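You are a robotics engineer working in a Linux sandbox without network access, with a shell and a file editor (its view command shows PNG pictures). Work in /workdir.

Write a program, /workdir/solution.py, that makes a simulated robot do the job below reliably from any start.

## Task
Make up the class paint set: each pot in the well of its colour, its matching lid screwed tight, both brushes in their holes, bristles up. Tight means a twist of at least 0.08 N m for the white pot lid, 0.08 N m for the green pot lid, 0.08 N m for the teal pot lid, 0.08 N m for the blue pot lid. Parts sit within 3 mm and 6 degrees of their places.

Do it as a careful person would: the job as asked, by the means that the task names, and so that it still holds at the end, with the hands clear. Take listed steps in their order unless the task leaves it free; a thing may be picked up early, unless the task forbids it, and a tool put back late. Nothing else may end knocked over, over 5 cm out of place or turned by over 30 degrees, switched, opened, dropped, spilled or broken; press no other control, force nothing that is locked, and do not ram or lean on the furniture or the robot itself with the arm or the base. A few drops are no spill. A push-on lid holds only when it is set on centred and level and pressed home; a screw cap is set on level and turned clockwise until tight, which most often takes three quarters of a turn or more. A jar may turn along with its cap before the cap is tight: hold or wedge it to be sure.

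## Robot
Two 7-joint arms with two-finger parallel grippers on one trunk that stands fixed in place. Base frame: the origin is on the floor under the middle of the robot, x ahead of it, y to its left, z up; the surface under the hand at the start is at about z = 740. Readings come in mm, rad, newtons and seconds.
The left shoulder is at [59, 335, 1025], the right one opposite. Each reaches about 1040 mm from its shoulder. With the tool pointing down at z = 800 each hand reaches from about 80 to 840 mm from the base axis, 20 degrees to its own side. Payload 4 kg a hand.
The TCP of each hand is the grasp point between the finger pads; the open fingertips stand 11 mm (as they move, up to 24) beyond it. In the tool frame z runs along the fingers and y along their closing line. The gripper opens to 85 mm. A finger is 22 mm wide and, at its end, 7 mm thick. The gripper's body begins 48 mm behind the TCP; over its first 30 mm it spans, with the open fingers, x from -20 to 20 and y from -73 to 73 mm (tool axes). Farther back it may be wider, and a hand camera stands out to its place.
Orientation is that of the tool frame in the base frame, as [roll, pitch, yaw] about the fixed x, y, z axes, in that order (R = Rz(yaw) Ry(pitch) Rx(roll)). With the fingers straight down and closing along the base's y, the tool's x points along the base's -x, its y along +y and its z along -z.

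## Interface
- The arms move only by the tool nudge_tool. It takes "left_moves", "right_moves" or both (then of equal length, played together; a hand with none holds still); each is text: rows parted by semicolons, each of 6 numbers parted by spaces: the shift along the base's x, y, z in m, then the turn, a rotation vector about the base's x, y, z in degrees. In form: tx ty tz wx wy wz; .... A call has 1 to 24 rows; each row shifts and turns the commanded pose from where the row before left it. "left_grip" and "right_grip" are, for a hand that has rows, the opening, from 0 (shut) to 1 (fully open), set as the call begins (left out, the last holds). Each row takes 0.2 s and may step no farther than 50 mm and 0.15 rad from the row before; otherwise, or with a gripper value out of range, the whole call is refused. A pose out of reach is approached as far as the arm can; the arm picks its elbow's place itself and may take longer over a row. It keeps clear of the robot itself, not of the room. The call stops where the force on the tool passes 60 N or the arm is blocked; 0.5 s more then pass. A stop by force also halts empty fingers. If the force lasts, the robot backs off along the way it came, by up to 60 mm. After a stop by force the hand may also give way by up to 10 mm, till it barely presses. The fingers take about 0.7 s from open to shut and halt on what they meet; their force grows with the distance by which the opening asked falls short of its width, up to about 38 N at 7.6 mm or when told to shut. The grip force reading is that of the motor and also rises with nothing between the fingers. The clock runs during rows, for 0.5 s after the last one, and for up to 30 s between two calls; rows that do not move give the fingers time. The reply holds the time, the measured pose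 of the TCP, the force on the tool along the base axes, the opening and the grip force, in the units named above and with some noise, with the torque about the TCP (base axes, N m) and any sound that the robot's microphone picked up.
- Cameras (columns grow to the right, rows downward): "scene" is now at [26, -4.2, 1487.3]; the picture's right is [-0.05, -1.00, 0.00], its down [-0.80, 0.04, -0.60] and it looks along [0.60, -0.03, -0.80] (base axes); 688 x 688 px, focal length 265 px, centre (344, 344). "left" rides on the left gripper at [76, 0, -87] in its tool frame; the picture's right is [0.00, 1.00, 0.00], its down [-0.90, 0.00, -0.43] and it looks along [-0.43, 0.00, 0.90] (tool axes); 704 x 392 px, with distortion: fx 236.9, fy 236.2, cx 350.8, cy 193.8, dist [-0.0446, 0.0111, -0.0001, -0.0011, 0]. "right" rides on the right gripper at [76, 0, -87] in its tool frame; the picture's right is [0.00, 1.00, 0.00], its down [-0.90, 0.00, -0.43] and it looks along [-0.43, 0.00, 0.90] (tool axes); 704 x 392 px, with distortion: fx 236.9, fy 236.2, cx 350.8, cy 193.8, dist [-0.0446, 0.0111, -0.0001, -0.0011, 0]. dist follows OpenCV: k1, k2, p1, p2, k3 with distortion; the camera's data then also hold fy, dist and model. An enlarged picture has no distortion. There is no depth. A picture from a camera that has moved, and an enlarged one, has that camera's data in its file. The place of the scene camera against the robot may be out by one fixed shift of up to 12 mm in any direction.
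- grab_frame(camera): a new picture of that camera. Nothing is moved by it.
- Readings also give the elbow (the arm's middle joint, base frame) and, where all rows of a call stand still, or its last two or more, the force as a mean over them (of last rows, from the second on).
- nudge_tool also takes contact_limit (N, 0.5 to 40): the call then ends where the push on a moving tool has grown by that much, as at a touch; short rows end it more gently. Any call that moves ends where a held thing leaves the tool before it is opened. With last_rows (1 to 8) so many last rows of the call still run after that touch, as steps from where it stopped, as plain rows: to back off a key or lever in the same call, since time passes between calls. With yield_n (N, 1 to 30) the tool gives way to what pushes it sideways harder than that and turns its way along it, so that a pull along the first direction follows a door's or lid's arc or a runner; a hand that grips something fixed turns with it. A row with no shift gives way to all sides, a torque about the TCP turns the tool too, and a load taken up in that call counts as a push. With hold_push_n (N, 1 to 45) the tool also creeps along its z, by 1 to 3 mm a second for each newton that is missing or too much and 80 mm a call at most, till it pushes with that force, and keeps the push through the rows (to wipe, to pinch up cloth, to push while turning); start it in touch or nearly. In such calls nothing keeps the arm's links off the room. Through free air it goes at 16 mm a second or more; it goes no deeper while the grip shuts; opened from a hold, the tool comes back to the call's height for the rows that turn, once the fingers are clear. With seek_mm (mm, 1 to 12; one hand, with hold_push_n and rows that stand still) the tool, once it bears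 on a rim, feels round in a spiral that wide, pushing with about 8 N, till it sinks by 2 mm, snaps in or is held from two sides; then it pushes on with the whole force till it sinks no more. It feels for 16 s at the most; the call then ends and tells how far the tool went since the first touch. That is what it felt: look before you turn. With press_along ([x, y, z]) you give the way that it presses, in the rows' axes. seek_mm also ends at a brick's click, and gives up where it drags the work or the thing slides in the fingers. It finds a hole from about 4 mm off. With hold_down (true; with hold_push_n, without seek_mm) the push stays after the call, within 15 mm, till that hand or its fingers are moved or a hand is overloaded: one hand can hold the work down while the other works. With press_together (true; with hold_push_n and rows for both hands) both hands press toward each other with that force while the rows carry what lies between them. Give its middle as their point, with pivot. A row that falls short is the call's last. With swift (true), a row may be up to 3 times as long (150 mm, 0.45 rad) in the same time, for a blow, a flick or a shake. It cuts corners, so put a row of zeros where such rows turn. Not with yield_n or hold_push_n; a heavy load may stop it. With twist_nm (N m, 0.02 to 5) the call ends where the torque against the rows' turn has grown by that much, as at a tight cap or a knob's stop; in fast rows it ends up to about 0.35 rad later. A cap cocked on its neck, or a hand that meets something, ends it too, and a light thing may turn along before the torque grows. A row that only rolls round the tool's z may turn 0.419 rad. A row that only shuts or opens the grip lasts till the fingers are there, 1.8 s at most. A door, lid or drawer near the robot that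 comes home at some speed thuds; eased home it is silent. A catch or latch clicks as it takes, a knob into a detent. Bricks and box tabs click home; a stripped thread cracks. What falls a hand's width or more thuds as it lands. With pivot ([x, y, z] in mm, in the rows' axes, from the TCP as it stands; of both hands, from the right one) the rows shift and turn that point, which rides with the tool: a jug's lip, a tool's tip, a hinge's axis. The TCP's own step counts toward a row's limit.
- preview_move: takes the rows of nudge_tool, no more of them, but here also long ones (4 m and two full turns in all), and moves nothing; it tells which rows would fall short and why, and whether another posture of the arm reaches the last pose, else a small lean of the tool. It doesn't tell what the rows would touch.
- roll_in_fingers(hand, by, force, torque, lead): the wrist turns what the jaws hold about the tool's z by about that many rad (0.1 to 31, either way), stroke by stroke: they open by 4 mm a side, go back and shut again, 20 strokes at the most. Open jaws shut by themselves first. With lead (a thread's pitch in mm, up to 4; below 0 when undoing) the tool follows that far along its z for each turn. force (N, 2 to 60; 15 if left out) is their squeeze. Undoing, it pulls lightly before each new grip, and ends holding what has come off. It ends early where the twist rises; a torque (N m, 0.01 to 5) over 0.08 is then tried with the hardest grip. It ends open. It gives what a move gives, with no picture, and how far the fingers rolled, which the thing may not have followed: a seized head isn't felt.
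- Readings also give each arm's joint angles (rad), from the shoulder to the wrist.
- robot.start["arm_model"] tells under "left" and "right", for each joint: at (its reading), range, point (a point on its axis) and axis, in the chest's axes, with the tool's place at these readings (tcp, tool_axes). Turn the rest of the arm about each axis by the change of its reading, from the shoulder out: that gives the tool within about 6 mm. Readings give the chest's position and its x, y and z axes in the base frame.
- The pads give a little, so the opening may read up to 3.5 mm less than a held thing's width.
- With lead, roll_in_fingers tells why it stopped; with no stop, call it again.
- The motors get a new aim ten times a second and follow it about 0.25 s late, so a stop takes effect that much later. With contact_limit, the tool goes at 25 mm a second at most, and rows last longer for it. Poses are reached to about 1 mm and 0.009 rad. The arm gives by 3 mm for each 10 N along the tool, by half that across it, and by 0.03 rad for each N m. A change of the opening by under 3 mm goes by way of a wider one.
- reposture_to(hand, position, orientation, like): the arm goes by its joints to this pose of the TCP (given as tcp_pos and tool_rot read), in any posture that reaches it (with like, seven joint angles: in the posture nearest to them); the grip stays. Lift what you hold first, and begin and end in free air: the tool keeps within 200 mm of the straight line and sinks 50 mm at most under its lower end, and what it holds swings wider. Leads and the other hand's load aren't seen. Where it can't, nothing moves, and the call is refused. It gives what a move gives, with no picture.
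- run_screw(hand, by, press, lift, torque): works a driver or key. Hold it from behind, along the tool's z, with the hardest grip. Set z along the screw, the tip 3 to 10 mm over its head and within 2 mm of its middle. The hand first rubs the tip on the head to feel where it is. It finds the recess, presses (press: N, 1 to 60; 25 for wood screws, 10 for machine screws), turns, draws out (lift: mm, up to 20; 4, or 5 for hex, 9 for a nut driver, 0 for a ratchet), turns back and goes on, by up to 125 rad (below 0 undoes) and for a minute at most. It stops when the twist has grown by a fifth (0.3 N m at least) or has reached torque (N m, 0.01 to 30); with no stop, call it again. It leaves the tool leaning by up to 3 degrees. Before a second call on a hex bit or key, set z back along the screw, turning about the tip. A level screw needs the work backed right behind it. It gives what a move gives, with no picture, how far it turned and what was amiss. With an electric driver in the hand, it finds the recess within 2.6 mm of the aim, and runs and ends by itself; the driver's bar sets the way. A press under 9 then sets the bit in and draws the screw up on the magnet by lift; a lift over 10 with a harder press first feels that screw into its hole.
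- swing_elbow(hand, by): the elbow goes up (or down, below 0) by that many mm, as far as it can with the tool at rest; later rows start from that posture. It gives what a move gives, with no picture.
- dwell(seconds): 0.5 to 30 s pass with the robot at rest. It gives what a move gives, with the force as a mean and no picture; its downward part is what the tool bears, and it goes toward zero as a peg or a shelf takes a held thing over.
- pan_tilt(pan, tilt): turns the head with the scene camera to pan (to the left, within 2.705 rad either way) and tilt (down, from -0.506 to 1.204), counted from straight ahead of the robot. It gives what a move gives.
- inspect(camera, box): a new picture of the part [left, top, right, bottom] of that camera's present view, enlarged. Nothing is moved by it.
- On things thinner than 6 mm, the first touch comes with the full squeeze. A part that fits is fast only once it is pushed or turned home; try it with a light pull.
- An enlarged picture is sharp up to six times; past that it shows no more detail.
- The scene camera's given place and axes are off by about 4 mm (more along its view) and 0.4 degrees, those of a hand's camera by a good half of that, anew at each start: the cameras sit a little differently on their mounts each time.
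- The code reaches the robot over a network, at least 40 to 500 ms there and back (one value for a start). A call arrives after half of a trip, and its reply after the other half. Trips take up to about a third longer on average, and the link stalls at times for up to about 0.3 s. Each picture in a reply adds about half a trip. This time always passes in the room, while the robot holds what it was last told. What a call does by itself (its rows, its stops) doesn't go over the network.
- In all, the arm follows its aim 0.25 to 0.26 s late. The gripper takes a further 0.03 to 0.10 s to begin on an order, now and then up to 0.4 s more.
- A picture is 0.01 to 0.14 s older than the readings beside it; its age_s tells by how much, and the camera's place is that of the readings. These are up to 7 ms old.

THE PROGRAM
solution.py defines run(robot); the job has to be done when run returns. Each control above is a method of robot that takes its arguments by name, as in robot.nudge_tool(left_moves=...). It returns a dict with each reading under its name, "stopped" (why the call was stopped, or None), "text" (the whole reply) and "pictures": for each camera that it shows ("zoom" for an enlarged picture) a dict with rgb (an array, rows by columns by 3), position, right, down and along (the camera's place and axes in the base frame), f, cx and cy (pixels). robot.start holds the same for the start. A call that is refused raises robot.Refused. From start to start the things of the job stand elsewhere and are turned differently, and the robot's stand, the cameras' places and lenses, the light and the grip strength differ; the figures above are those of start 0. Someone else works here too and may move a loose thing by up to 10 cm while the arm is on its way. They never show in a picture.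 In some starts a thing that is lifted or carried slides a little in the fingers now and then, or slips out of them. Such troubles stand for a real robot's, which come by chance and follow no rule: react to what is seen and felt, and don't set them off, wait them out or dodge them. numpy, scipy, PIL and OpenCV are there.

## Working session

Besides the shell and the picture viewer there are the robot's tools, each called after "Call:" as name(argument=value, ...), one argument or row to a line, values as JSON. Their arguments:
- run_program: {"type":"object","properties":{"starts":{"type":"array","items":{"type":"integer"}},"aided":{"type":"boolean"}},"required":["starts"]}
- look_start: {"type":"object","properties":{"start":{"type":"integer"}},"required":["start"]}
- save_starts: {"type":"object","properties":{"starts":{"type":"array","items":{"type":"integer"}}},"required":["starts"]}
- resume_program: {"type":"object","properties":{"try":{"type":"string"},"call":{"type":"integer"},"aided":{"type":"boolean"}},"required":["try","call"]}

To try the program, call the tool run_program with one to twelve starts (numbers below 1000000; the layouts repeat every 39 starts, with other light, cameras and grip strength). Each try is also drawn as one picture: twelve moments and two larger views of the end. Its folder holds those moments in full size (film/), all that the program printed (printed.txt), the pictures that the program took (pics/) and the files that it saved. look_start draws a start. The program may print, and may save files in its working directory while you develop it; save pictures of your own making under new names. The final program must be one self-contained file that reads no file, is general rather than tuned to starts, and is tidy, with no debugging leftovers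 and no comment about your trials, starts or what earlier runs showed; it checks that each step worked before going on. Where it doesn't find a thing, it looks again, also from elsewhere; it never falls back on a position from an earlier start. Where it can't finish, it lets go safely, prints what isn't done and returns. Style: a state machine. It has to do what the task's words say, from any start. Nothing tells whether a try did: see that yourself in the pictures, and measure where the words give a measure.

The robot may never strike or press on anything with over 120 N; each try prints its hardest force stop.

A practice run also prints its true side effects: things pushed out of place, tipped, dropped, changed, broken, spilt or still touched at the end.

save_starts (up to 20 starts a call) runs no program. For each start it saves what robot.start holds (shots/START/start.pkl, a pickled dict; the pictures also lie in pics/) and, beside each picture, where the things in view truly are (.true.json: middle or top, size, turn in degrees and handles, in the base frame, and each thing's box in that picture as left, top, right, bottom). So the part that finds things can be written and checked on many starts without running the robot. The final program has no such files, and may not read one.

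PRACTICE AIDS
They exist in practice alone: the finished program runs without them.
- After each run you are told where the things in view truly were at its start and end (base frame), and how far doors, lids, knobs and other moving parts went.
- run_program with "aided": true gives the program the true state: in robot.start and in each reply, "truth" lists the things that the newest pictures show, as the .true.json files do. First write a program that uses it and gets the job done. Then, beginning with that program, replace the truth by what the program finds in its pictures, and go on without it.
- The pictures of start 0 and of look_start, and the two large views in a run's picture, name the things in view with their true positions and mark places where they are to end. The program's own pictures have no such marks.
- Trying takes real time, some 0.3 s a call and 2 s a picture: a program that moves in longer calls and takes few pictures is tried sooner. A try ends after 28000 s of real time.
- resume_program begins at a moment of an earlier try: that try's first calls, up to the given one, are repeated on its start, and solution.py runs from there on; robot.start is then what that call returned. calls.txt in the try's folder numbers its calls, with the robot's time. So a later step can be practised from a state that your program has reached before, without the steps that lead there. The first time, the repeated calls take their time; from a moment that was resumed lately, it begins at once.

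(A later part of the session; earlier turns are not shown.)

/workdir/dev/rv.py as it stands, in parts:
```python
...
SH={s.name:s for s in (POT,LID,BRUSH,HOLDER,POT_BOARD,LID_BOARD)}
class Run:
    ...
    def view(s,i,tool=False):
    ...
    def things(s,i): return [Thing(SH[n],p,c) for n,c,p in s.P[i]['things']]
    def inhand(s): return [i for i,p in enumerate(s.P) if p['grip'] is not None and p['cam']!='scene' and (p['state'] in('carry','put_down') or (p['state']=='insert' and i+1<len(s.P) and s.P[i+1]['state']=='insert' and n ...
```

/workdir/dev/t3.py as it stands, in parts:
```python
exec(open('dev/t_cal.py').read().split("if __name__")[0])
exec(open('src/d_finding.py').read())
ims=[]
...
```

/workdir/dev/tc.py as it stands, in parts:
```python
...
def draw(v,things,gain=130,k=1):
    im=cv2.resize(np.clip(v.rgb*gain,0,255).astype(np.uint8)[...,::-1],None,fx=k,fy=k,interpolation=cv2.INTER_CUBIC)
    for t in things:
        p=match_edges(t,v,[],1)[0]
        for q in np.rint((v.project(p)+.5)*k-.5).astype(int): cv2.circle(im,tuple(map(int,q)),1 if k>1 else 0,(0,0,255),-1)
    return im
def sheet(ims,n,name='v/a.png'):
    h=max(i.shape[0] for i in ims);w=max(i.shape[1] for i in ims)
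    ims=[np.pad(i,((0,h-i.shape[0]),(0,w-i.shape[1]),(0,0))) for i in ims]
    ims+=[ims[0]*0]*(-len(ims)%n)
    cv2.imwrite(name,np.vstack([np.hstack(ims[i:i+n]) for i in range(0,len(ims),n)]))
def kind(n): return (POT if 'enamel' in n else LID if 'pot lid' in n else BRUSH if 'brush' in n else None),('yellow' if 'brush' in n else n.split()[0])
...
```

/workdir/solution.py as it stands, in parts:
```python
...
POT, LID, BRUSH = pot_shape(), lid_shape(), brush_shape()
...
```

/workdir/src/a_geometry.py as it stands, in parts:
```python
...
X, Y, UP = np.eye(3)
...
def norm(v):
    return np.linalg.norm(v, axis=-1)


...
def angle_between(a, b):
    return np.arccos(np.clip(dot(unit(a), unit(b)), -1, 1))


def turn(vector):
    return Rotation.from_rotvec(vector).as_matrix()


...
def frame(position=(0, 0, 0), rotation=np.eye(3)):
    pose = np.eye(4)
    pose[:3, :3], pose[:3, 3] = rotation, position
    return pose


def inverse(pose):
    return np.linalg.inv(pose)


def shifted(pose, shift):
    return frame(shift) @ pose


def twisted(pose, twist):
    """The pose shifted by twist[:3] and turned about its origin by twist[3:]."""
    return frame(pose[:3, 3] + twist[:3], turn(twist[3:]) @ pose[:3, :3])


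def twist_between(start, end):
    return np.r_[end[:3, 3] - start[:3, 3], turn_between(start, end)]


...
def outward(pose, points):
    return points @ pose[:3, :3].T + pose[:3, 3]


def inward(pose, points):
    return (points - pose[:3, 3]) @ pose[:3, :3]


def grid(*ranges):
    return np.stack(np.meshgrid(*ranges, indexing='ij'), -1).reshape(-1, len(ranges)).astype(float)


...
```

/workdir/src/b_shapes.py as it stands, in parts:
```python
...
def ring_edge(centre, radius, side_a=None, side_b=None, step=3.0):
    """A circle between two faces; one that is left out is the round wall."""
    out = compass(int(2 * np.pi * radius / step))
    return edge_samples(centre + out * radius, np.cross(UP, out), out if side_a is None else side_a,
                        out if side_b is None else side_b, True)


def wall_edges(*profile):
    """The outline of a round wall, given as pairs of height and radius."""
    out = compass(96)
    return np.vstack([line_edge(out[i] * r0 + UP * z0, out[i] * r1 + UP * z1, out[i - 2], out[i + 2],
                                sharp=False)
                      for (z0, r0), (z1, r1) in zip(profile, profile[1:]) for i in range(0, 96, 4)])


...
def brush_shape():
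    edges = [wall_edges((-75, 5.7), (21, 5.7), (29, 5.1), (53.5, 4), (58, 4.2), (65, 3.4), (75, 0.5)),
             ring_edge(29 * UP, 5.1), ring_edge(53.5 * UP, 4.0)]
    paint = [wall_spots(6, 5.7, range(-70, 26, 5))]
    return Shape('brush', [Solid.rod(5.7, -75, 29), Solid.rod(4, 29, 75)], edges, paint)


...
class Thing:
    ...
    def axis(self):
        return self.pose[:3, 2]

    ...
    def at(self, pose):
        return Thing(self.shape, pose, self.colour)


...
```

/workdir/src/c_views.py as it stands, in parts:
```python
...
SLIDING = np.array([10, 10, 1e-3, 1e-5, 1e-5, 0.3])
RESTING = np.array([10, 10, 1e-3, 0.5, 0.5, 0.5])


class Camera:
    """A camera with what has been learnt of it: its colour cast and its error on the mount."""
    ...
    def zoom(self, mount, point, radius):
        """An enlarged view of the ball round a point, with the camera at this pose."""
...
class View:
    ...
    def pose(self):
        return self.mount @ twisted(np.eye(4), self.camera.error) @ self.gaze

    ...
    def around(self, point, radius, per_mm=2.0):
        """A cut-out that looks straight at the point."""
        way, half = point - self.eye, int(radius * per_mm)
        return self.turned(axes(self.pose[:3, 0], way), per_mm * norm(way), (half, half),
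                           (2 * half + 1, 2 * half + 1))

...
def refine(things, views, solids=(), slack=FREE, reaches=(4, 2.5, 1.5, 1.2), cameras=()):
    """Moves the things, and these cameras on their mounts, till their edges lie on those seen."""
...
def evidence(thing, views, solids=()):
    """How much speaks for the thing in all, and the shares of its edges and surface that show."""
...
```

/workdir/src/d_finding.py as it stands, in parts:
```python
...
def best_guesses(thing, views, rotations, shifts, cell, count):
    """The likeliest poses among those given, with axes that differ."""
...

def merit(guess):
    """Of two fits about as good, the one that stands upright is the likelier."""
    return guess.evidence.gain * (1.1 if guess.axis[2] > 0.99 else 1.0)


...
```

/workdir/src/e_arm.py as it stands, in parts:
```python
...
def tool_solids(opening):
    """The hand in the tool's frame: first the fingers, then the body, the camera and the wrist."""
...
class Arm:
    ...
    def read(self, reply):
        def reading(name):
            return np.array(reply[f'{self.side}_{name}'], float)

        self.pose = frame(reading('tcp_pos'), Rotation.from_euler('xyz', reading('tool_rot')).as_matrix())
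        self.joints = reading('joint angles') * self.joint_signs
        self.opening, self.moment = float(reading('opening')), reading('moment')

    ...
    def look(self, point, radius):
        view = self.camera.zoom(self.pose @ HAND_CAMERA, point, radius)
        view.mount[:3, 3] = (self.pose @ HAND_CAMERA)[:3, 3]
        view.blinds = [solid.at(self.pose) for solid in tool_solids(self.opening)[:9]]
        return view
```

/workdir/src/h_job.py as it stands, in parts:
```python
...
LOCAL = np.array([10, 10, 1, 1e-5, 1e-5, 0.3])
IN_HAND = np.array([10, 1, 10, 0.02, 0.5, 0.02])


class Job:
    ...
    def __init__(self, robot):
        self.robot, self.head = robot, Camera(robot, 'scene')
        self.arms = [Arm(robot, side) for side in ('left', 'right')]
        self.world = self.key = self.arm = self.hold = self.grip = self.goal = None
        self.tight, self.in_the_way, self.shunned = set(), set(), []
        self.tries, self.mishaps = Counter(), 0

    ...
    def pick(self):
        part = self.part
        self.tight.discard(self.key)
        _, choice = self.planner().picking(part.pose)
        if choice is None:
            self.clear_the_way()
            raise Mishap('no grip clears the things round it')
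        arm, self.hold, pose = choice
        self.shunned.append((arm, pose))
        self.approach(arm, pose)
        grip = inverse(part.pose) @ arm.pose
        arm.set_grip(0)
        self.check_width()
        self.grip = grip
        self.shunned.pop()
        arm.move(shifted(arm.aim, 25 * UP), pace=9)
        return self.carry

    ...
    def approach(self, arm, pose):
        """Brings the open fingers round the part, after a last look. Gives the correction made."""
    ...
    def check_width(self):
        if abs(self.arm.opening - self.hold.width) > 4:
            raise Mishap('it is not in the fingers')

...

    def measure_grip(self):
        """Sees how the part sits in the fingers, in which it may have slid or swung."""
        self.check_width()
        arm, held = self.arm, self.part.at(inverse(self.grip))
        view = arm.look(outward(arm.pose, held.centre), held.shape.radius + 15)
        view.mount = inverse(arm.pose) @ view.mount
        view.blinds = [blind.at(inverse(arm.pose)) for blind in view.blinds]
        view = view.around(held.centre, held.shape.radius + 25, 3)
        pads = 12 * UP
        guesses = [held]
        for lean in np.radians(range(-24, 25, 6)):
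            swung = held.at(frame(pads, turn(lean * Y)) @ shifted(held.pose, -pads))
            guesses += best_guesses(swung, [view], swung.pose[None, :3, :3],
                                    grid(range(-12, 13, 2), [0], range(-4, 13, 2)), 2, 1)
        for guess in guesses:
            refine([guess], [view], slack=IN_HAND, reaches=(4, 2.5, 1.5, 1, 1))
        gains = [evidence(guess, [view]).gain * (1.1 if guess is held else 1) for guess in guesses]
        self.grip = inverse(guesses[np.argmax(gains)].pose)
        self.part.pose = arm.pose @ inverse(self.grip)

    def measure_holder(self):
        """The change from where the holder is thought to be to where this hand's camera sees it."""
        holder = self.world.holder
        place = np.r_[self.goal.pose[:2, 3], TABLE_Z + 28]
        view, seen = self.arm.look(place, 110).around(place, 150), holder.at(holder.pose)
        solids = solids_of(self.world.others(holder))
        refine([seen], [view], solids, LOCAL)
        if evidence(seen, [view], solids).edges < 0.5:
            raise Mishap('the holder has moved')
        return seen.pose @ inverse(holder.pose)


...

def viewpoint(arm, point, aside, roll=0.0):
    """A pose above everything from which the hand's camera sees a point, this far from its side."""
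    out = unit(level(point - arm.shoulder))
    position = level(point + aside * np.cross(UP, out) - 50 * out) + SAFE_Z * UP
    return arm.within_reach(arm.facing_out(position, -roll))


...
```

View /workdir/v/a.png

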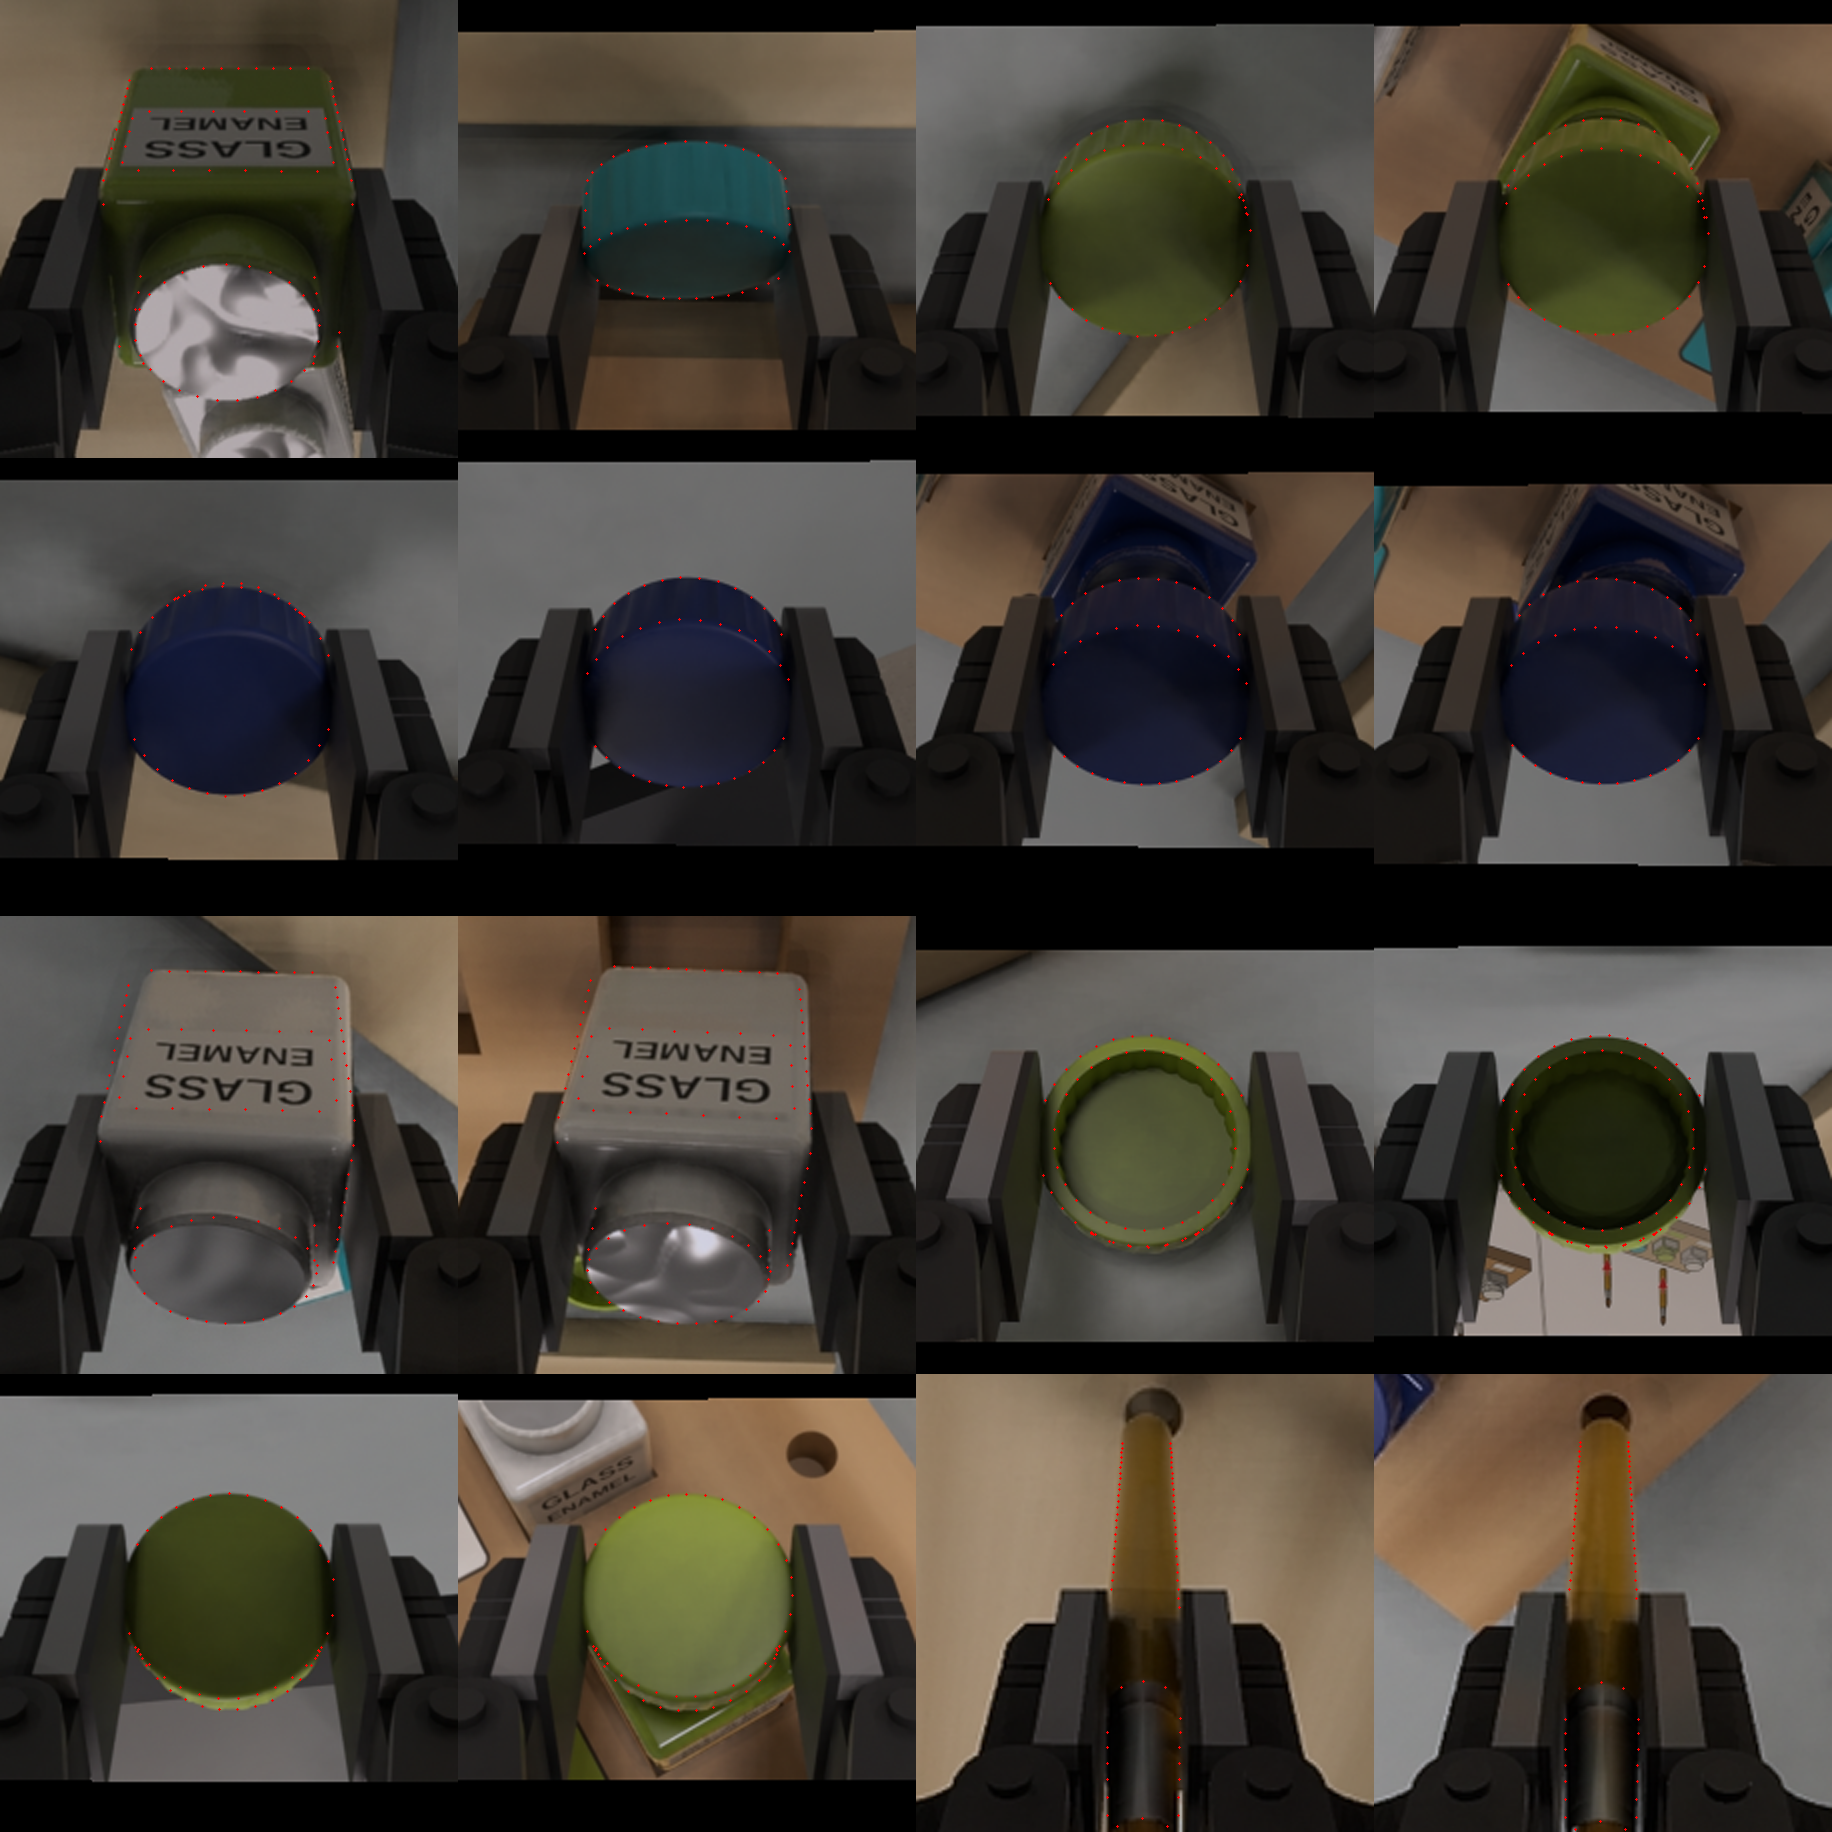

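```bash
cd /workdir && cat >> dev/rv.py <<'E'

def true_of(p,near):
    col,sh=p['key'].split()
    c=[t for t in p['truth'] if kind(t['name'])==(SH[sh],col)]
    if not c: return None
    t=min(c,key=lambda t:norm(np.array(t['centre'])-near))
    return t if norm(np.array(t['centre'])-near)<60 else None
E
cat > dev/t12.py <<'E'
exec(open('dev/rv.py').read())
for n in sys.argv[1:]:
  r=Run(n);I=r.inhand();print(n)
  for i in I:
    p=r.P[i];first=r.P[i-1]['grip'] is None
    if first: g0=inverse(p['grip'])
    g=r.P[i+1]['grip'] if i+1<len(r.P) else None
    t=true_of(p,(p['tool']@g0)[:3,3])
    if t is None: continue
    c=inward(p['tool'],np.array(t['centre']))
    print('*' if first else ' ',i,p['key'],p['state'],'true-pred',(c-g0[:3,3]).round(1),'tilt',t['tilt'],round(np.degrees(angle_between((p['tool']@g0)[:3,2],UP))),'| meas-true',None if g is None else (inverse(g)[:3,3]-c).round(1))
    if p['t']>800 and '22' in n: break
E
python dev/t12.py 011_start0 011_start14 | sed 's/  */ /g'
```

```text
011_start0
* 15 green pot carry true-pred [0.3 2. 1.2] tilt 0 0 | meas-true [-1.1 -0.1 1.6]
 16 green pot insert true-pred [0.7 1.8 1.5] tilt 1 1 | meas-true [-0.9 0.3 0.6]
* 24 blue pot carry true-pred [ 0.3 -0.2 0.4] tilt 0 0 | meas-true [-1.2 -0.1 1.9]
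 25 blue pot insert true-pred [ 1. -0.4 -0.2] tilt 1 1 | meas-true [-1.9 0.1 2.2]
* 33 white pot carry true-pred [0.7 2.1 0.5] tilt 0 0 | meas-true [-1.3 0. 1.2]
 34 white pot insert true-pred [ 1. 1.6 -0.2] tilt 1 1 | meas-true [-1.2 0.6 1.5]
 36 white pot insert true-pred [0.8 2.2 0.7] tilt 1 1 | meas-true [-1. 0.2 0.6]
* 50 teal pot carry true-pred [ 0.5 -0.7 -0.3] tilt 0 0 | meas-true [-1.1 0.4 0.5]
 51 teal pot insert true-pred [ 0.3 -0.1 -0.6] tilt 0 0 | meas-true [-1.3 -0.2 1.5]
* 59 blue lid carry true-pred [0.2 1.3 0.1] tilt 0 0 | meas-true [-1.3 -0.2 2.1]
 60 blue lid insert true-pred [-0. 1.2 -0. ] tilt 2 2 | meas-true [-0.7 0. 1. ]
* 69 teal lid carry true-pred [-0.1 0.7 0.5] tilt 0 0 | meas-true [-1.5 -0.4 1.8]
 70 teal lid insert true-pred [-0.4 0.8 0.1] tilt 2 2 | meas-true [-0.5 -0.2 1.2]
* 79 green lid carry true-pred [-1.4 0.4 0.1] tilt 0 0 | meas-true [-1.1 -0.1 1.3]
 80 green lid insert true-pred [-1.9 0.2 0.2] tilt 2 2 | meas-true [-0.5 -0.1 1.2]
* 89 white lid carry true-pred [-0.8 -0. 0.5] tilt 0 0 | meas-true [ 0.2 -0.1 0.6]
 90 white lid insert true-pred [0.1 0. 0.5] tilt 2 2 | meas-true [-1.2 0. 1.2]
* 99 yellow brush carry true-pred [-0.5 0.2 0.3] tilt 1 0 | meas-true [-2.5 0.4 3.8]
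 100 yellow brush insert true-pred [-0.4 0.2 0.4] tilt 1 1 | meas-true [ 0.9 0.5 -1.1]
 102 yellow brush insert true-pred [-0.5 0.8 1.1] tilt 1 1 | meas-true [ 1.5 0.1 -3. ]
 104 yellow brush insert true-pred [0.3 0.1 0.7] tilt 1 1 | meas-true [ 0.9 0.8 -2.2]
 106 yellow brush insert true-pred [ 0.1 -0. 0.3] tilt 1 1 | meas-true [ 1.3 0.9 -2.2]
 111 yellow brush carry true-pred [0.6 0.2 0.9] tilt 2 0 | meas-true [-3.8 0.5 3.9]
 112 yellow brush insert true-pred [0. 0.2 0.2] tilt 1 3 | meas-true [ 0.9 0.5 -0.3]
 114 yellow brush insert true-pred [0.4 0. 0.1] tilt 0 3 | meas-true [ 1.7 0.9 -2.9]
 116 yellow brush insert true-pred [0.7 0.9 1. ] tilt 2 1 | meas-true [ 1.4 0.1 -4.6]
 118 yellow brush insert true-pred [0.5 0.5 0.9] tilt 1 1 | meas-true [ 1.2 0.5 -4.1]
 123 yellow brush carry true-pred [ 0.7 0.5 -2.6] tilt 3 0 | meas-true [-1.2 0.2 -0.8]
 124 yellow brush insert true-pred [ 0.6 0.5 -2.1] tilt 3 1 | meas-true [-1. 0.2 1.7]
* 132 yellow brush carry true-pred [-0.9 0.4 1.8] tilt 0 0 | meas-true [ 1.2 -0.1 -1. ]
 133 yellow brush insert true-pred [-1.9 0.2 2.6] tilt 1 0 | meas-true [ 1.8 0.1 -1.8]
 135 yellow brush insert true-pred [-1.8 0.4 2.3] tilt 1 0 | meas-true [ 2.5 -0.4 -2.3]
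 137 yellow brush insert true-pred [-1.2 1.2 2. ] tilt 1 1 | meas-true [ 2.3 -0.9 -2.1]
 139 yellow brush insert true-pred [-1.1 0.1 2.5] tilt 1 2 | meas-true [ 2.7 0.3 -2.9]
 144 yellow brush carry true-pred [-0.1 0.9 1.6] tilt 7 10 | meas-true [ 0.8 -0.2 -2.4]
 145 yellow brush insert true-pred [-0.3 1. 2. ] tilt 1 2 | meas-true [ 1.7 -0.6 -0.6]
 147 yellow brush insert true-pred [-1.5 -0. 1.5] tilt 6 4 | meas-true [ 4.6 -0.5 -10.5]
 149 yellow brush insert true-pred [-0.7 1. -1.6] tilt 5 4 | meas-true [ 1.7 -0.3 -1.6]
 151 yellow brush insert true-pred [-0.9 0.7 -3.3] tilt 3 1 | meas-true [ 2.4 -0.3 -2.2]
 156 yellow brush carry true-pred [-0.4 -0.1 -5.8] tilt 14 10 | meas-true [ 1. 0.5 -2.7]
 157 yellow brush insert true-pred [-0.9 0.3 -6.1] tilt 2 6 | meas-true [ 4.2 -0.1 -5.3]
 159 yellow brush insert true-pred [-1.1 0.2 -7.9] tilt 3 5 | meas-true [ 0.9 -0.1 0.4]
 161 yellow brush insert true-pred [ -0.7 -0.5 -10.1] tilt 4 7 | meas-true [ 4. 0.6 -4.9]
 163 yellow brush insert true-pred [ -0.1 0.6 -10.8] tilt 1 11 | meas-true [ 4.1 -0.5 -5.5]
 168 yellow brush carry true-pred [ 0.1 0.3 -12.7] tilt 24 10 | meas-true [ 1.7 0. -4.3]
 169 yellow brush insert true-pred [ 0.7 -0.1 -12.4] tilt 0 14 | meas-true [ 5.1 0.1 -5.3]
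 171 yellow brush insert true-pred [ -0. 0.3 -13.1] tilt 4 13 | meas-true [ 2.2 -0.1 -6.8]
 173 yellow brush insert true-pred [ 1.1 0.6 -13.7] tilt 6 10 | meas-true [ 2.4 -0.7 -2. ]
 175 yellow brush insert true-pred [ 1.1 0.4 -13.9] tilt 1 16 | meas-true [ 4.5 -0.5 -4.4]
 180 yellow brush carry true-pred [ 1.8 0.6 -14.3] tilt 27 10 | meas-true [ 4. -0.8 -5.2]
 181 yellow brush insert true-pred [ 1.7 0.2 -14.8] tilt 2 15 | meas-true [ 4.8 -0.2 -5.2]
 183 yellow brush insert true-pred [ 2.1 0.2 -14.7] tilt 5 15 | meas-true [ 9.5 0.3 -8.9]
 185 yellow brush insert true-pred [ 2.9 0.7 -15.2] tilt 16 13 | meas-true [14.6 -0.1 -7.1]
 187 yellow brush insert true-pred [ 2.8 -0.2 -16.2] tilt 24 5 | meas-true [16.8 0.9 -5.6]
 192 yellow brush carry true-pred [ 2.6 0.2 -16.9] tilt 34 10 | meas-true [13.6 0.6 -9.6]
 193 yellow brush insert true-pred [ 3.2 0.3 -16.6] tilt 18 6 | meas-true [ 9.8 0.3 -6.5]
 195 yellow brush insert true-pred [ 3.7 0.5 -16.6] tilt 35 2 | meas-true [10.3 -0.7 -4.2]
 200 yellow brush carry true-pred [ 4.6 0.2 -16.7] tilt 55 10 | meas-true [11.3 -0.2 -6.7]
 201 yellow brush insert true-pred [ 3.9 0.4 -16.8] tilt 49 4 | meas-true [15.5 -0.5 -6.3]
 203 yellow brush insert true-pred [ 3.9 -0.4 -16. ] tilt 53 8 | meas-true [15.1 -0.2 -4.7]
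 205 yellow brush insert true-pred [ 4.1 -0.1 -16.7] tilt 57 13 | meas-true [11.1 -0.5 6.9]
 207 yellow brush insert true-pred [ 4.4 0.1 -16.5] tilt 65 20 | meas-true [10.3 -0.7 8.9]
 212 yellow brush carry true-pred [ 4. 0.5 -16.5] tilt 55 10 | meas-true [ 4.3 -1. 25.9]
 213 yellow brush insert true-pred [ 3.8 -0.3 -16.1] tilt 61 16 | meas-true [ 6.6 -0.2 24. ]
 215 yellow brush insert true-pred [ 4.2 -0.1 -16.1] tilt 65 20 | meas-true [ 7.6 -0.4 22.3]
 217 yellow brush insert true-pred [ 3.9 -0.1 -16.3] tilt 64 19 | meas-true [17.7 0. 21. ]
 219 yellow brush insert true-pred [ 4. 0.9 -16.2] tilt 74 30 | meas-true [27. -0.9 13.6]
 224 yellow brush carry true-pred [ 4.6 0.1 -16.5] tilt 55 10 | meas-true [11.8 -0.3 31.7]
 225 yellow brush insert true-pred [ 4.1 0.7 -16.2] tilt 63 18 | meas-true [ 8. -1.2 21.1]
* 233 yellow brush carry true-pred [-0. 0.3 0. ] tilt 1 0 | meas-true [-2.9 0.2 3.6]
 234 yellow brush insert true-pred [-0.5 0.1 0.5] tilt 0 1 | meas-true [-0.8 0.7 2.2]
* 242 yellow brush carry true-pred [ 0.8 -0.4 1.7] tilt 1 0 | meas-true [-0.7 0. 0.6]
 243 yellow brush insert true-pred [ 0.3 -0.8 1.3] tilt 2 2 | meas-true [-1.5 0.4 2.2]
* 251 yellow brush carry true-pred [-0.4 -0.4 1.2] tilt 0 0 | meas-true [-0.2 0.7 1.2]
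 252 yellow brush insert true-pred [-0.1 -0.3 1.2] tilt 1 1 | meas-true [-1.3 0.9 1.9]
* 260 yellow brush carry true-pred [ 0.2 0.7 -0.8] tilt 90 90 | meas-true [ 1.8 0.7 -0.3]
 264 yellow brush carry true-pred [ 0.4 1. -1. ] tilt 90 90 | meas-true [-0.4 0.1 -2.1]
 268 yellow brush carry true-pred [ 0.4 1. -1. ] tilt 90 90 | meas-true [-0.4 0.1 -2.7]
 272 yellow brush carry true-pred [ 0.4 1. -1. ] tilt 90 90 | meas-true [-1.8 0.1 0.1]
 273 yellow brush put_down true-pred [ 0.4 0.4 -0.7] tilt 86 86 | meas-true None
* 280 yellow brush carry true-pred [0.2 0.3 0.8] tilt 0 0 | meas-true [-0.6 0.3 1.7]
 281 yellow brush insert true-pred [0.2 0.7 1. ] tilt 2 2 | meas-true [-1.1 -0.1 2.1]
* 289 yellow brush carry true-pred [ 0.6 -0.1 0.8] tilt 0 0 | meas-true [-0.9 0.2 3. ]
 290 yellow brush insert true-pred [ 1.2 -0.1 0.9] tilt 2 2 | meas-true [-1.7 0.1 2.8]
* 298 yellow brush carry true-pred [-0. 1. 0.9] tilt 0 0 | meas-true [0.3 0.2 0.5]
 299 yellow brush insert true-pred [-0.1 0.7 0.4] tilt 1 1 | meas-true [-0.7 0.3 2.3]
* 307 yellow brush carry true-pred [-0.1 -0.1 -0.1] tilt 90 90 | meas-true [ 2.7 0.4 -0.1]
 311 yellow brush carry true-pred [ 0.1 0.5 -0.4] tilt 90 90 | meas-true [ 0.2 -0.3 -2.4]
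 315 yellow brush carry true-pred [ 0.1 0.5 -0.4] tilt 90 90 | meas-true [ 0.3 -0.3 -2.8]
 319 yellow brush carry true-pred [ 0.1 0.5 -0.4] tilt 90 90 | meas-true [ 0.2 -0.3 -2.3]
 323 yellow brush carry true-pred [ 0.1 0.5 -0.4] tilt 90 90 | meas-true [ 0.1 -0.3 -2.6]
 327 yellow brush carry true-pred [ 0.1 0.5 -0.4] tilt 90 90 | meas-true [ 0.2 -0.3 -2.8]
 331 yellow brush carry true-pred [ 0.1 0.5 -0.4] tilt 90 90 | meas-true [ 0.1 -0.3 -2.4]
 335 yellow brush carry true-pred [ 0.1 0.5 -0.4] tilt 90 90 | meas-true [-0.2 -0.3 -2.4]
 339 yellow brush carry true-pred [ 0.1 0.5 -0.4] tilt 90 90 | meas-true [ 0.1 -0.3 -2.5]
 343 yellow brush carry true-pred [ 0.1 0.5 -0.4] tilt 90 90 | meas-true [ 0.1 -0.3 -2.6]
 347 yellow brush carry true-pred [ 0.1 0.5 -0.4] tilt 90 90 | meas-true [ 0.1 -0.3 -2.5]
 351 yellow brush carry true-pred [ 0.1 0.5 -0.4] tilt 90 90 | meas-true [-0. -0.3 -2.5]
 355 yellow brush carry true-pred [ 0.1 0.5 -0.4] tilt 90 90 | meas-true [ 0.1 -0.3 -2.5]
 359 yellow brush carry true-pred [ 0.1 0.5 -0.4] tilt 90 90 | meas-true [ 0.2 -0.3 -2.6]
 363 yellow brush carry true-pred [ 0.1 0.5 -0.4] tilt 90 90 | meas-true [ 0.3 -0.3 -2.7]
 367 yellow brush carry true-pred [ 0.1 0.5 -0.4] tilt 90 90 | meas-true [ 0.2 -0.3 -2.5]
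 371 yellow brush carry true-pred [ 0.1 0.5 -0.4] tilt 90 90 | meas-true [-0. -0.3 -2.5]
 375 yellow brush carry true-pred [ 0.1 0.5 -0.4] tilt 90 90 | meas-true [ 0.2 -0.3 -2.7]
 379 yellow brush carry true-pred [ 0.1 0.5 -0.4] tilt 90 90 | meas-true [ 0.1 -0.3 -2.5]
 383 yellow brush carry true-pred [ 0.1 0.5 -0.4] tilt 90 90 | meas-true [ 0.2 -0.3 -2.6]
 387 yellow brush carry true-pred [ 0.1 0.5 -0.4] tilt 90 90 | meas-true [ 0.1 -0.3 -2.4]
 391 yellow brush carry true-pred [ 0.1 0.5 -0.4] tilt 90 90 | meas-true [ 0.2 -0.3 -3. ]
 395 yellow brush carry true-pred [ 0.1 0.5 -0.4] tilt 90 90 | meas-true [-0. -0.3 -2.4]
 399 yellow brush carry true-pred [ 0.1 0.5 -0.4] tilt 90 90 | meas-true [ 0.1 -0.3 -2.6]
 403 yellow brush carry true-pred [ 0.1 0.5 -0.4] tilt 90 90 | meas-true [ 0.1 -0.3 -2.5]
 407 yellow brush carry true-pred [ 0.1 0.5 -0.4] tilt 90 90 | meas-true None
011_start14
* 15 blue pot carry true-pred [-0.2 -1.3 0.8] tilt 1 0 | meas-true [-1.1 0. 1. ]
 16 blue pot insert true-pred [ 0.1 -1.4 0.9] tilt 1 1 | meas-true [-0.7 -0.2 0.3]
* 24 white pot carry true-pred [ 0.7 0.9 -1.2] tilt 20 16 | meas-true [ 0.4 -1.2 -0.1]
 25 white pot insert true-pred [ 1. 0.6 -1.6] tilt 4 1 | meas-true [-0.6 -0.9 1. ]
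* 33 green pot carry true-pred [-0.8 -1.3 1.1] tilt 0 0 | meas-true [-0.5 -0.3 0.9]
 34 green pot insert true-pred [-0.9 -1.5 1.1] tilt 0 0 | meas-true [-0.3 -0.1 0.7]
* 42 teal pot carry true-pred [-0. 0.3 -0.2] tilt 90 90 | meas-true [-0.6 -0.6 1.1]
 43 teal pot put_down true-pred [-0.1 0.4 0.3] tilt 89 89 | meas-true None
* 50 teal pot carry true-pred [-1.3 -0.7 0.4] tilt 90 90 | meas-true [-0.1 -0.7 0.6]
 51 teal pot insert true-pred [-0.9 -1.7 0. ] tilt 0 0 | meas-true [-0.8 0.1 0.9]
* 59 teal lid carry true-pred [-0.4 0.7 -0.1] tilt 0 0 | meas-true [-0.4 0.3 1.3]
 60 teal lid insert true-pred [-0.6 0.8 -0.4] tilt 1 1 | meas-true [-0.3 0. 1.5]
* 69 blue lid carry true-pred [-0.6 0.5 -0.8] tilt 0 0 | meas-true [ 0. -0. 0.9]
 70 blue lid insert true-pred [-0.3 0.7 -0.3] tilt 3 3 | meas-true [-0.4 0. 1.1]
* 79 green lid carry true-pred [0.4 0.7 0.1] tilt 180 180 | meas-true [-0.4 0.1 1.4]
 80 green lid put_down true-pred [0.4 1.3 0.2] tilt 85 85 | meas-true None
* 87 green lid carry true-pred [-0.9 0.7 1.4] tilt 90 90 | meas-true [-0.5 -0.7 0.5]
 88 green lid insert true-pred [-1.1 0.6 1.4] tilt 2 2 | meas-true [-0.5 -0.8 0.7]
* 97 white lid carry true-pred [ 0.2 1.2 -0.2] tilt 180 180 | meas-true [-0.4 0.2 0.4]
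 98 white lid put_down true-pred [-0.4 1.6 -0.5] tilt 91 90 | meas-true None
* 105 white lid carry true-pred [-2.3 -0.9 -0.8] tilt 90 90 | meas-true [-0.6 -0.2 1.1]
 106 white lid insert true-pred [-3. -0.7 -0.2] tilt 2 2 | meas-true [-0.3 -0.5 1. ]
* 115 yellow brush carry true-pred [-0.1 1.7 1. ] tilt 0 0 | meas-true [-0.9 -0.8 1.2]
 116 yellow brush insert true-pred [-0.5 1.6 0.5] tilt 0 0 | meas-true [ 0.1 -0.7 1.2]
 118 yellow brush insert true-pred [-0.4 0.4 0.9] tilt 1 1 | meas-true [-0. 0.4 0.4]
 120 yellow brush insert true-pred [-0.3 1.3 0.6] tilt 1 0 | meas-true [-0.3 -0.2 0.9]
 122 yellow brush insert true-pred [-0.4 0.7 0.8] tilt 1 1 | meas-true [0.2 0.1 0.5]
 127 yellow brush carry true-pred [-0.7 1.2 0.9] tilt 1 0 | meas-true [ 0.8 -0.3 -2. ]
 128 yellow brush insert true-pred [-0.3 1.1 1.3] tilt 2 3 | meas-true [-1. -0. -0.5]
* 136 yellow brush carry true-pred [-0.5 0.7 0.3] tilt 0 0 | meas-true [-0.7 -0.3 0.7]
 137 yellow brush insert true-pred [0.2 0.4 0.9] tilt 1 1 | meas-true [-1.1 0.1 0.7]
 139 yellow brush insert true-pred [-0.4 0.4 0.6] tilt 1 0 | meas-true [-0.9 -0.1 1.1]
 141 yellow brush insert true-pred [-1.1 1.3 0.7] tilt 1 1 | meas-true [-0.2 -0.8 0.7]
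 143 yellow brush insert true-pred [-0.7 0.4 0.2] tilt 1 2 | meas-true [-0.7 0.2 0.7]
 148 yellow brush carry true-pred [-0.8 1.4 0.6] tilt 3 0 | meas-true [ 0.3 -0.9 -1.6]
 149 yellow brush insert true-pred [-1.2 1.1 0.7] tilt 1 4 | meas-true [ 0.3 -0.7 0.1]
 151 yellow brush insert true-pred [-0.6 1. 0.2] tilt 1 3 | meas-true [ 0.1 -0.5 0.4]
* 159 yellow brush carry true-pred [-0.8 0.1 0.3] tilt 0 0 | meas-true [ 1.1 -0.2 -0.7]
 160 yellow brush insert true-pred [-0.6 0.7 0.1] tilt 1 1 | meas-true [ 0.5 -0.4 1.4]
 162 yellow brush insert true-pred [-0.3 0. 1. ] tilt 0 1 | meas-true [0. 0.1 0.5]
 164 yellow brush insert true-pred [-0. -0. 1.] tilt 2 2 | meas-true [-0.4 0. 0.9]
* 172 yellow brush carry true-pred [-3. 1. 0.9] tilt 1 0 | meas-true [ 1. -1. 0.4]
 173 yellow brush insert true-pred [-3.1 0.1 0.2] tilt 1 2 | meas-true [1.5 0.2 1.1]
 175 yellow brush insert true-pred [-2.6 -0. -2.5] tilt 3 3 | meas-true [0.4 0.1 1.8]
 177 yellow brush insert true-pred [-2.2 0.2 -4.8] tilt 4 1 | meas-true [0.3 0.1 0.1]
 179 yellow brush insert true-pred [-2.5 0.4 -5.2] tilt 0 2 | meas-true [-0.6 0.1 3.5]
```

```bash
cd /workdir && cat > dev/t13.py <<'E'
exec(open('dev/rv.py').read())
r=Run('011_start0');ims=[]
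for i in (259,306):
    p=r.P[i];t=[t for t in r.things(i) if t.shape is BRUSH and abs(t.axis[2])<.3][0]
    v=r.view(i)
    ims.append(draw(v.around(outward(t.pose,-65*UP),22,5),[t],k=2))
    ims.append(draw(v.around(outward(t.pose,58*UP),22,5),[t],k=2))
sheet(ims,4)
E
python dev/t13.py
```

```text
(no output)
```

View /workdir/v/a.png

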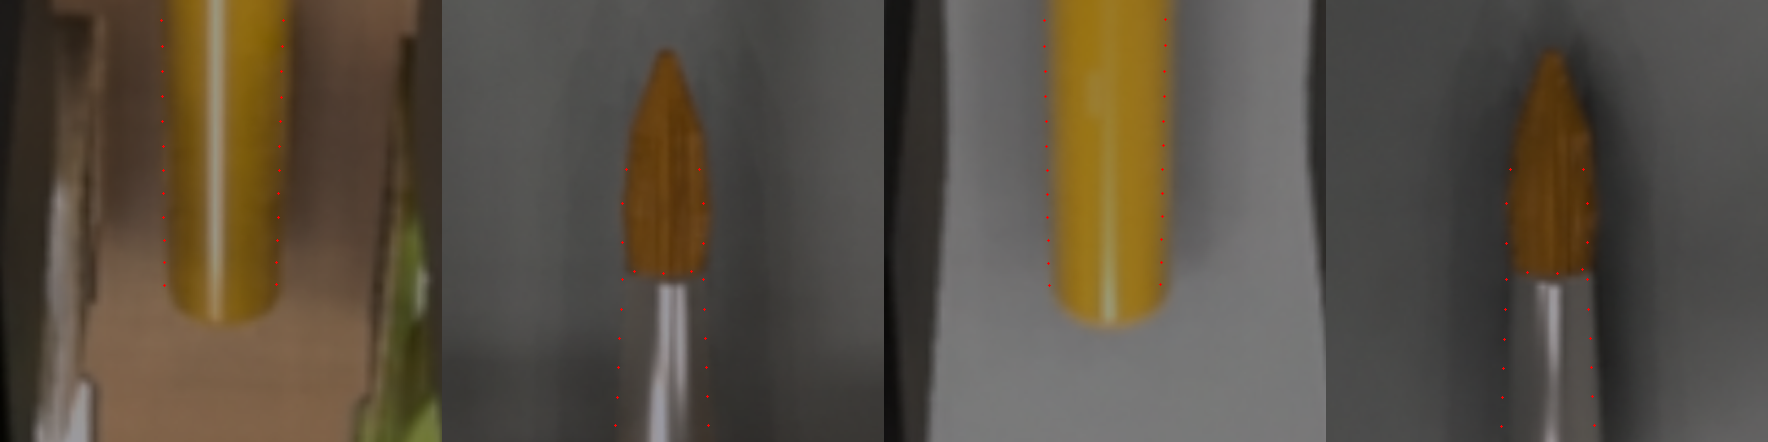

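```bash
cd /workdir && python - <<'E'
import re
def sub(f,a,b):
    s=open(f).read();assert s.count(a)==1,(f,a,s.count(a));open(f,'w').write(s.replace(a,b))
sub('src/b_shapes.py',"ring_edge(29 * UP, 5.1), ring_edge(53.5 * UP, 4.0)]","ring_edge(-75 * UP, 5.5, -UP, step=1.0), ring_edge(29 * UP, 5.1, step=1.5), ring_edge(53.5 * UP, 4)]")
sub('src/b_shapes.py',"wall_edges((-75, 5.7), (21, 5.7)","wall_edges((-75, 5.6), (21, 5.7)")
f='src/h_job.py'
s=open(f).read()
a=s.index("    def measure_grip(self):");b=s.index("    def measure_holder(self):")
s=s[:a]+'''    def measure_grip(self):
        """Sees how the part sits in the fingers, in which it may have slid or swung."""
        self.check_width()
        arm, part = self.arm, self.part
        centre, radius = outward(arm.pose, inverse(self.grip)[:3, 3]), part.shape.radius + 20
        views = [arm.look(centre, radius), self.head.zoom(self.head.wide.mount, centre, radius)]
        for view, count in zip(views, (9, None)):
            view.mount, view.blinds = inverse(arm.pose) @ view.mount, tool_solids(arm.opening)[:count]
        held, has_slid = locate_held(part.at(inverse(self.last_grip)), views)
        self.grip, part.pose = inverse(held.pose), arm.pose @ held.pose
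        if has_slid:
            self.last_grip = self.grip

'''+s[b:]
s=s.replace("IN_HAND = np.array([10, 1, 10, 0.02, 0.5, 0.02])\n","")
s=s.replace("""        self.grip = grip
        self.shunned.pop()""","""        self.grip = self.last_grip = grip
        self.shunned.pop()""")
s=s.replace("self.grip = self.goal = None","self.grip = self.last_grip = self.goal = None")
s=s.replace("""        grip = inverse(part.pose) @ arm.pose
""","""        grip = inverse(squeezed(inverse(arm.pose) @ part.pose, inverse(pose) @ planned))
""").replace("""        self.shunned.append((arm, pose))
        self.approach(arm, pose)
""","""        self.shunned.append((arm, pose))
        planned = part.pose
        self.approach(arm, pose)
""")
s=s.replace('''def viewpoint(''','''def squeezed(pose, planned):
    """The pose of a part in the tool's frame, once the pads have centred it and set it straight."""
    return twisted(planned, twist_between(planned, pose) * (1, 0, 1, 0, 1, 0))


def viewpoint(''')
open(f,'w').write(s)
sub('src/c_views.py',"RESTING = np.array([10, 10, 1e-3, 0.5, 0.5, 0.5])\n","""RESTING = np.array([10, 10, 1e-3, 0.5, 0.5, 0.5])
HELD_FAST = np.array([0.3, 0.3, 0.3, 0.005, 0.015, 0.005])
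HELD_LOOSELY = np.array([3, 0.5, 3, 0.02, 0.2, 0.02])
""")
sub('src/d_finding.py','''def merit(guess):''','''def locate_held(part, views):
    """The best fit of a part between the pads, in the tool's frame, and whether it has slid."""
    views = [view.around(part.centre, part.shape.radius + 25, scale) for view, scale in zip(views, (3, 2))]
    pads, shifts, guesses = 12 * UP, grid(range(-12, 13, 2), [0], range(-6, 15, 2)), []
    for lean in np.radians(range(-30, 31, 5)):
        swung = part.at(frame(pads, turn(lean * Y)) @ shifted(part.pose, -pads))
        guesses += best_guesses(swung, views[:1], swung.pose[None, :3, :3], shifts, 2, 1)
    for guess in [part, *guesses]:
        refine([guess], views, slack=HELD_FAST if guess is part else HELD_LOOSELY, reaches=(3, 2, 1.5, 1, 1))
        guess.evidence = evidence(guess, views)
    best = max(guesses, key=lambda guess: guess.evidence.gain)
    has_slid = best.evidence.gain > 1.15 * part.evidence.gain
    return (best if has_slid else part), has_slid


def merit(guess):''')
E
cat > dev/t12.py <<'E'
exec(open('dev/rv.py').read())
E_=[]
for n,last in (('011_start0',106),('011_start14',170),('011_start22',130)):
  r=Run(n);I=[i for i in r.inhand() if i<last];print(n)
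  for i in I:
    p=r.P[i];first=r.P[i-1]['grip'] is None
    if first: g0=inverse(p['grip']);g0[1,3]=0
    t=true_of(p,(p['tool']@g0)[:3,3]);col,sh=p['key'].split()
    if t is None: continue
    c=inward(p['tool'],np.array(t['centre']))
    part=Thing(SH[sh],g0,col);t0=time.time()
    h,sl=locate_held(part,[r.view(i,True)])
    e=np.r_[h.centre-c,np.degrees(angle_between((p['tool']@h.pose)[:3,2],UP))-t['tilt']];E_.append((sh,e))
    if sl or abs(e).max()>2.2: print(i,p['key'],p['state'],sl,e.round(1),(c-g0[:3,3]).round(1),np.array(part.evidence),np.array(h.evidence),round(time.time()-t0,1))
for sh in ('pot','lid','brush'):
    e=np.array([e for s,e in E_ if s==sh]);print(sh,len(e),e.mean(0),e.std(0))
E
python dev/t12.py | sed 's/  */ /g'
```

```text
011_start0
79 green lid carry True [-2.8 -0.3 3.6 0.5] [-1.4 0.6 0.1] [26.45 0.53 0.93] [38.43 0.79 0.93] 0.2
80 green lid insert True [-2.3 -0.1 3.7 0.8] [-1.9 0.4 0.2] [24.49 0.48 0.93] [38.7 0.79 0.93] 0.2
011_start14
24 white pot carry False [-0.7 -0.6 1.2 -3.5] [ 0.7 0.4 -1.2] [31.31 0.49 0.79] [31.31 0.49 0.79] 0.4
25 white pot insert False [-0.9 -0.1 1.6 -2.9] [ 1. 0.1 -1.6] [26.62 0.44 0.77] [26.62 0.44 0.77] 0.4
105 white lid carry True [-3.8 0.1 6.2 -3.4] [-2.3 0.1 -0.8] [-3.01 0.33 0.06] [11.95 0.73 0.06] 0.2
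106 white lid insert True [-2.1 -0.5 4.3 4.8] [-3. 0.3 -0.2] [23.5 0.41 0.94] [38.14 0.83 0.94] 0.2
148 yellow brush carry True [ -7.5 -0.9 -11.2 2.9] [-0.8 0.7 0.6] [17.35 0.6 0.09] [27.37 0.84 0.1 ] 0.9
149 yellow brush insert False [ 1.2 -0.5 -0.7 2.9] [-1.2 0.4 0.7] [36.1 0.77 0.53] [36.1 0.77 0.53] 0.8
151 yellow brush insert True [-7.6 -0.4 -8.7 13.6] [-0.6 0.3 0.2] [24.8 0.58 0.56] [37.9 0.81 0.43] 0.9
011_start22
71 blue lid carry True [-9.5 0.4 18.7 27.7] [ 0.3 -0.1 -4.3] [10.31 0.15 0.92] [25.66 0.47 0.94] 0.2
75 blue lid carry True [-7.8 -0.4 13.3 2.7] [ 0. 0.4 -8.2] [6.68 0.11 0.83] [27.92 0.57 0.91] 0.2
76 blue lid insert False [-0. -0.6 12.3 -0.5] [ 0.1 0.5 -12.3] [23.44 0.45 0.93] [23.44 0.45 0.93] 0.2
78 blue lid insert False [ 0.6 -0.1 11.6 0.2] [ -0.6 0.1 -11.5] [23.02 0.45 0.93] [23.02 0.45 0.93] 0.2
80 blue lid insert True [-8.3 -0.6 14.9 5.9] [ -0.4 0.3 -11.8] [17.51 0.31 0.93] [22.48 0.47 0.93] 0.3
82 blue lid insert True [-0.8 -0.8 23.8 16.7] [ 0.2 0.7 -12.2] [17.94 0.32 0.93] [23. 0.49 0.93] 0.3
87 blue lid carry True [-8.6 0.5 14.3 2.2] [ -0.2 -0.5 -11.4] [16.11 0.34 0.83] [26.23 0.55 0.9 ] 0.2
91 blue lid carry True [-8.5 0.5 14.3 3.1] [ -0.2 -0.5 -11.4] [16.11 0.33 0.84] [26.12 0.55 0.9 ] 0.3
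95 blue lid carry True [-8.7 0.5 14.5 2.6] [ -0.2 -0.5 -11.4] [16.21 0.33 0.84] [26.75 0.56 0.9 ] 0.3
99 blue lid carry True [-8.7 0.5 14.5 2.8] [ -0.2 -0.5 -11.4] [16.35 0.33 0.85] [26.04 0.55 0.9 ] 0.3
103 blue lid carry True [-8.6 0.5 14.5 3.4] [ -0.2 -0.5 -11.4] [16.31 0.33 0.85] [25.94 0.55 0.9 ] 0.2
107 blue lid carry True [-8.5 0.5 14.2 2.4] [ -0.2 -0.5 -11.4] [15.98 0.33 0.84] [26.47 0.55 0.9 ] 0.3
111 blue lid carry True [-8.5 0.5 14.3 2.8] [ -0.2 -0.5 -11.4] [16.02 0.33 0.84] [26.49 0.56 0.9 ] 0.3
115 blue lid carry True [-8.4 0.5 14. 2.6] [ -0.2 -0.5 -11.4] [16.17 0.33 0.84] [26.3 0.55 0.9 ] 0.3
119 blue lid carry True [-8.5 0.5 14.3 2.8] [ -0.2 -0.5 -11.4] [16.28 0.33 0.85] [26.26 0.55 0.9 ] 0.3
123 blue lid carry True [-8.5 0.5 14.1 2.6] [ -0.2 -0.5 -11.4] [16.12 0.33 0.84] [26.14 0.55 0.9 ] 0.3
127 blue lid carry True [-8.4 0.5 14.1 2.9] [ -0.2 -0.5 -11.4] [16.32 0.33 0.85] [26.08 0.55 0.9 ] 0.3
pot 27 [-0.26 -0.08 -0.19 -0.11] [0.56 0.36 0.67 0.96]
lid 41 [-3.13 -0.03 6.58 2.1 ] [4.01 0.43 7.25 5.02]
brush 23 [-0.22 -0.13 -1.45 0.75] [2.27 0.39 2.67 2.9 ]
```

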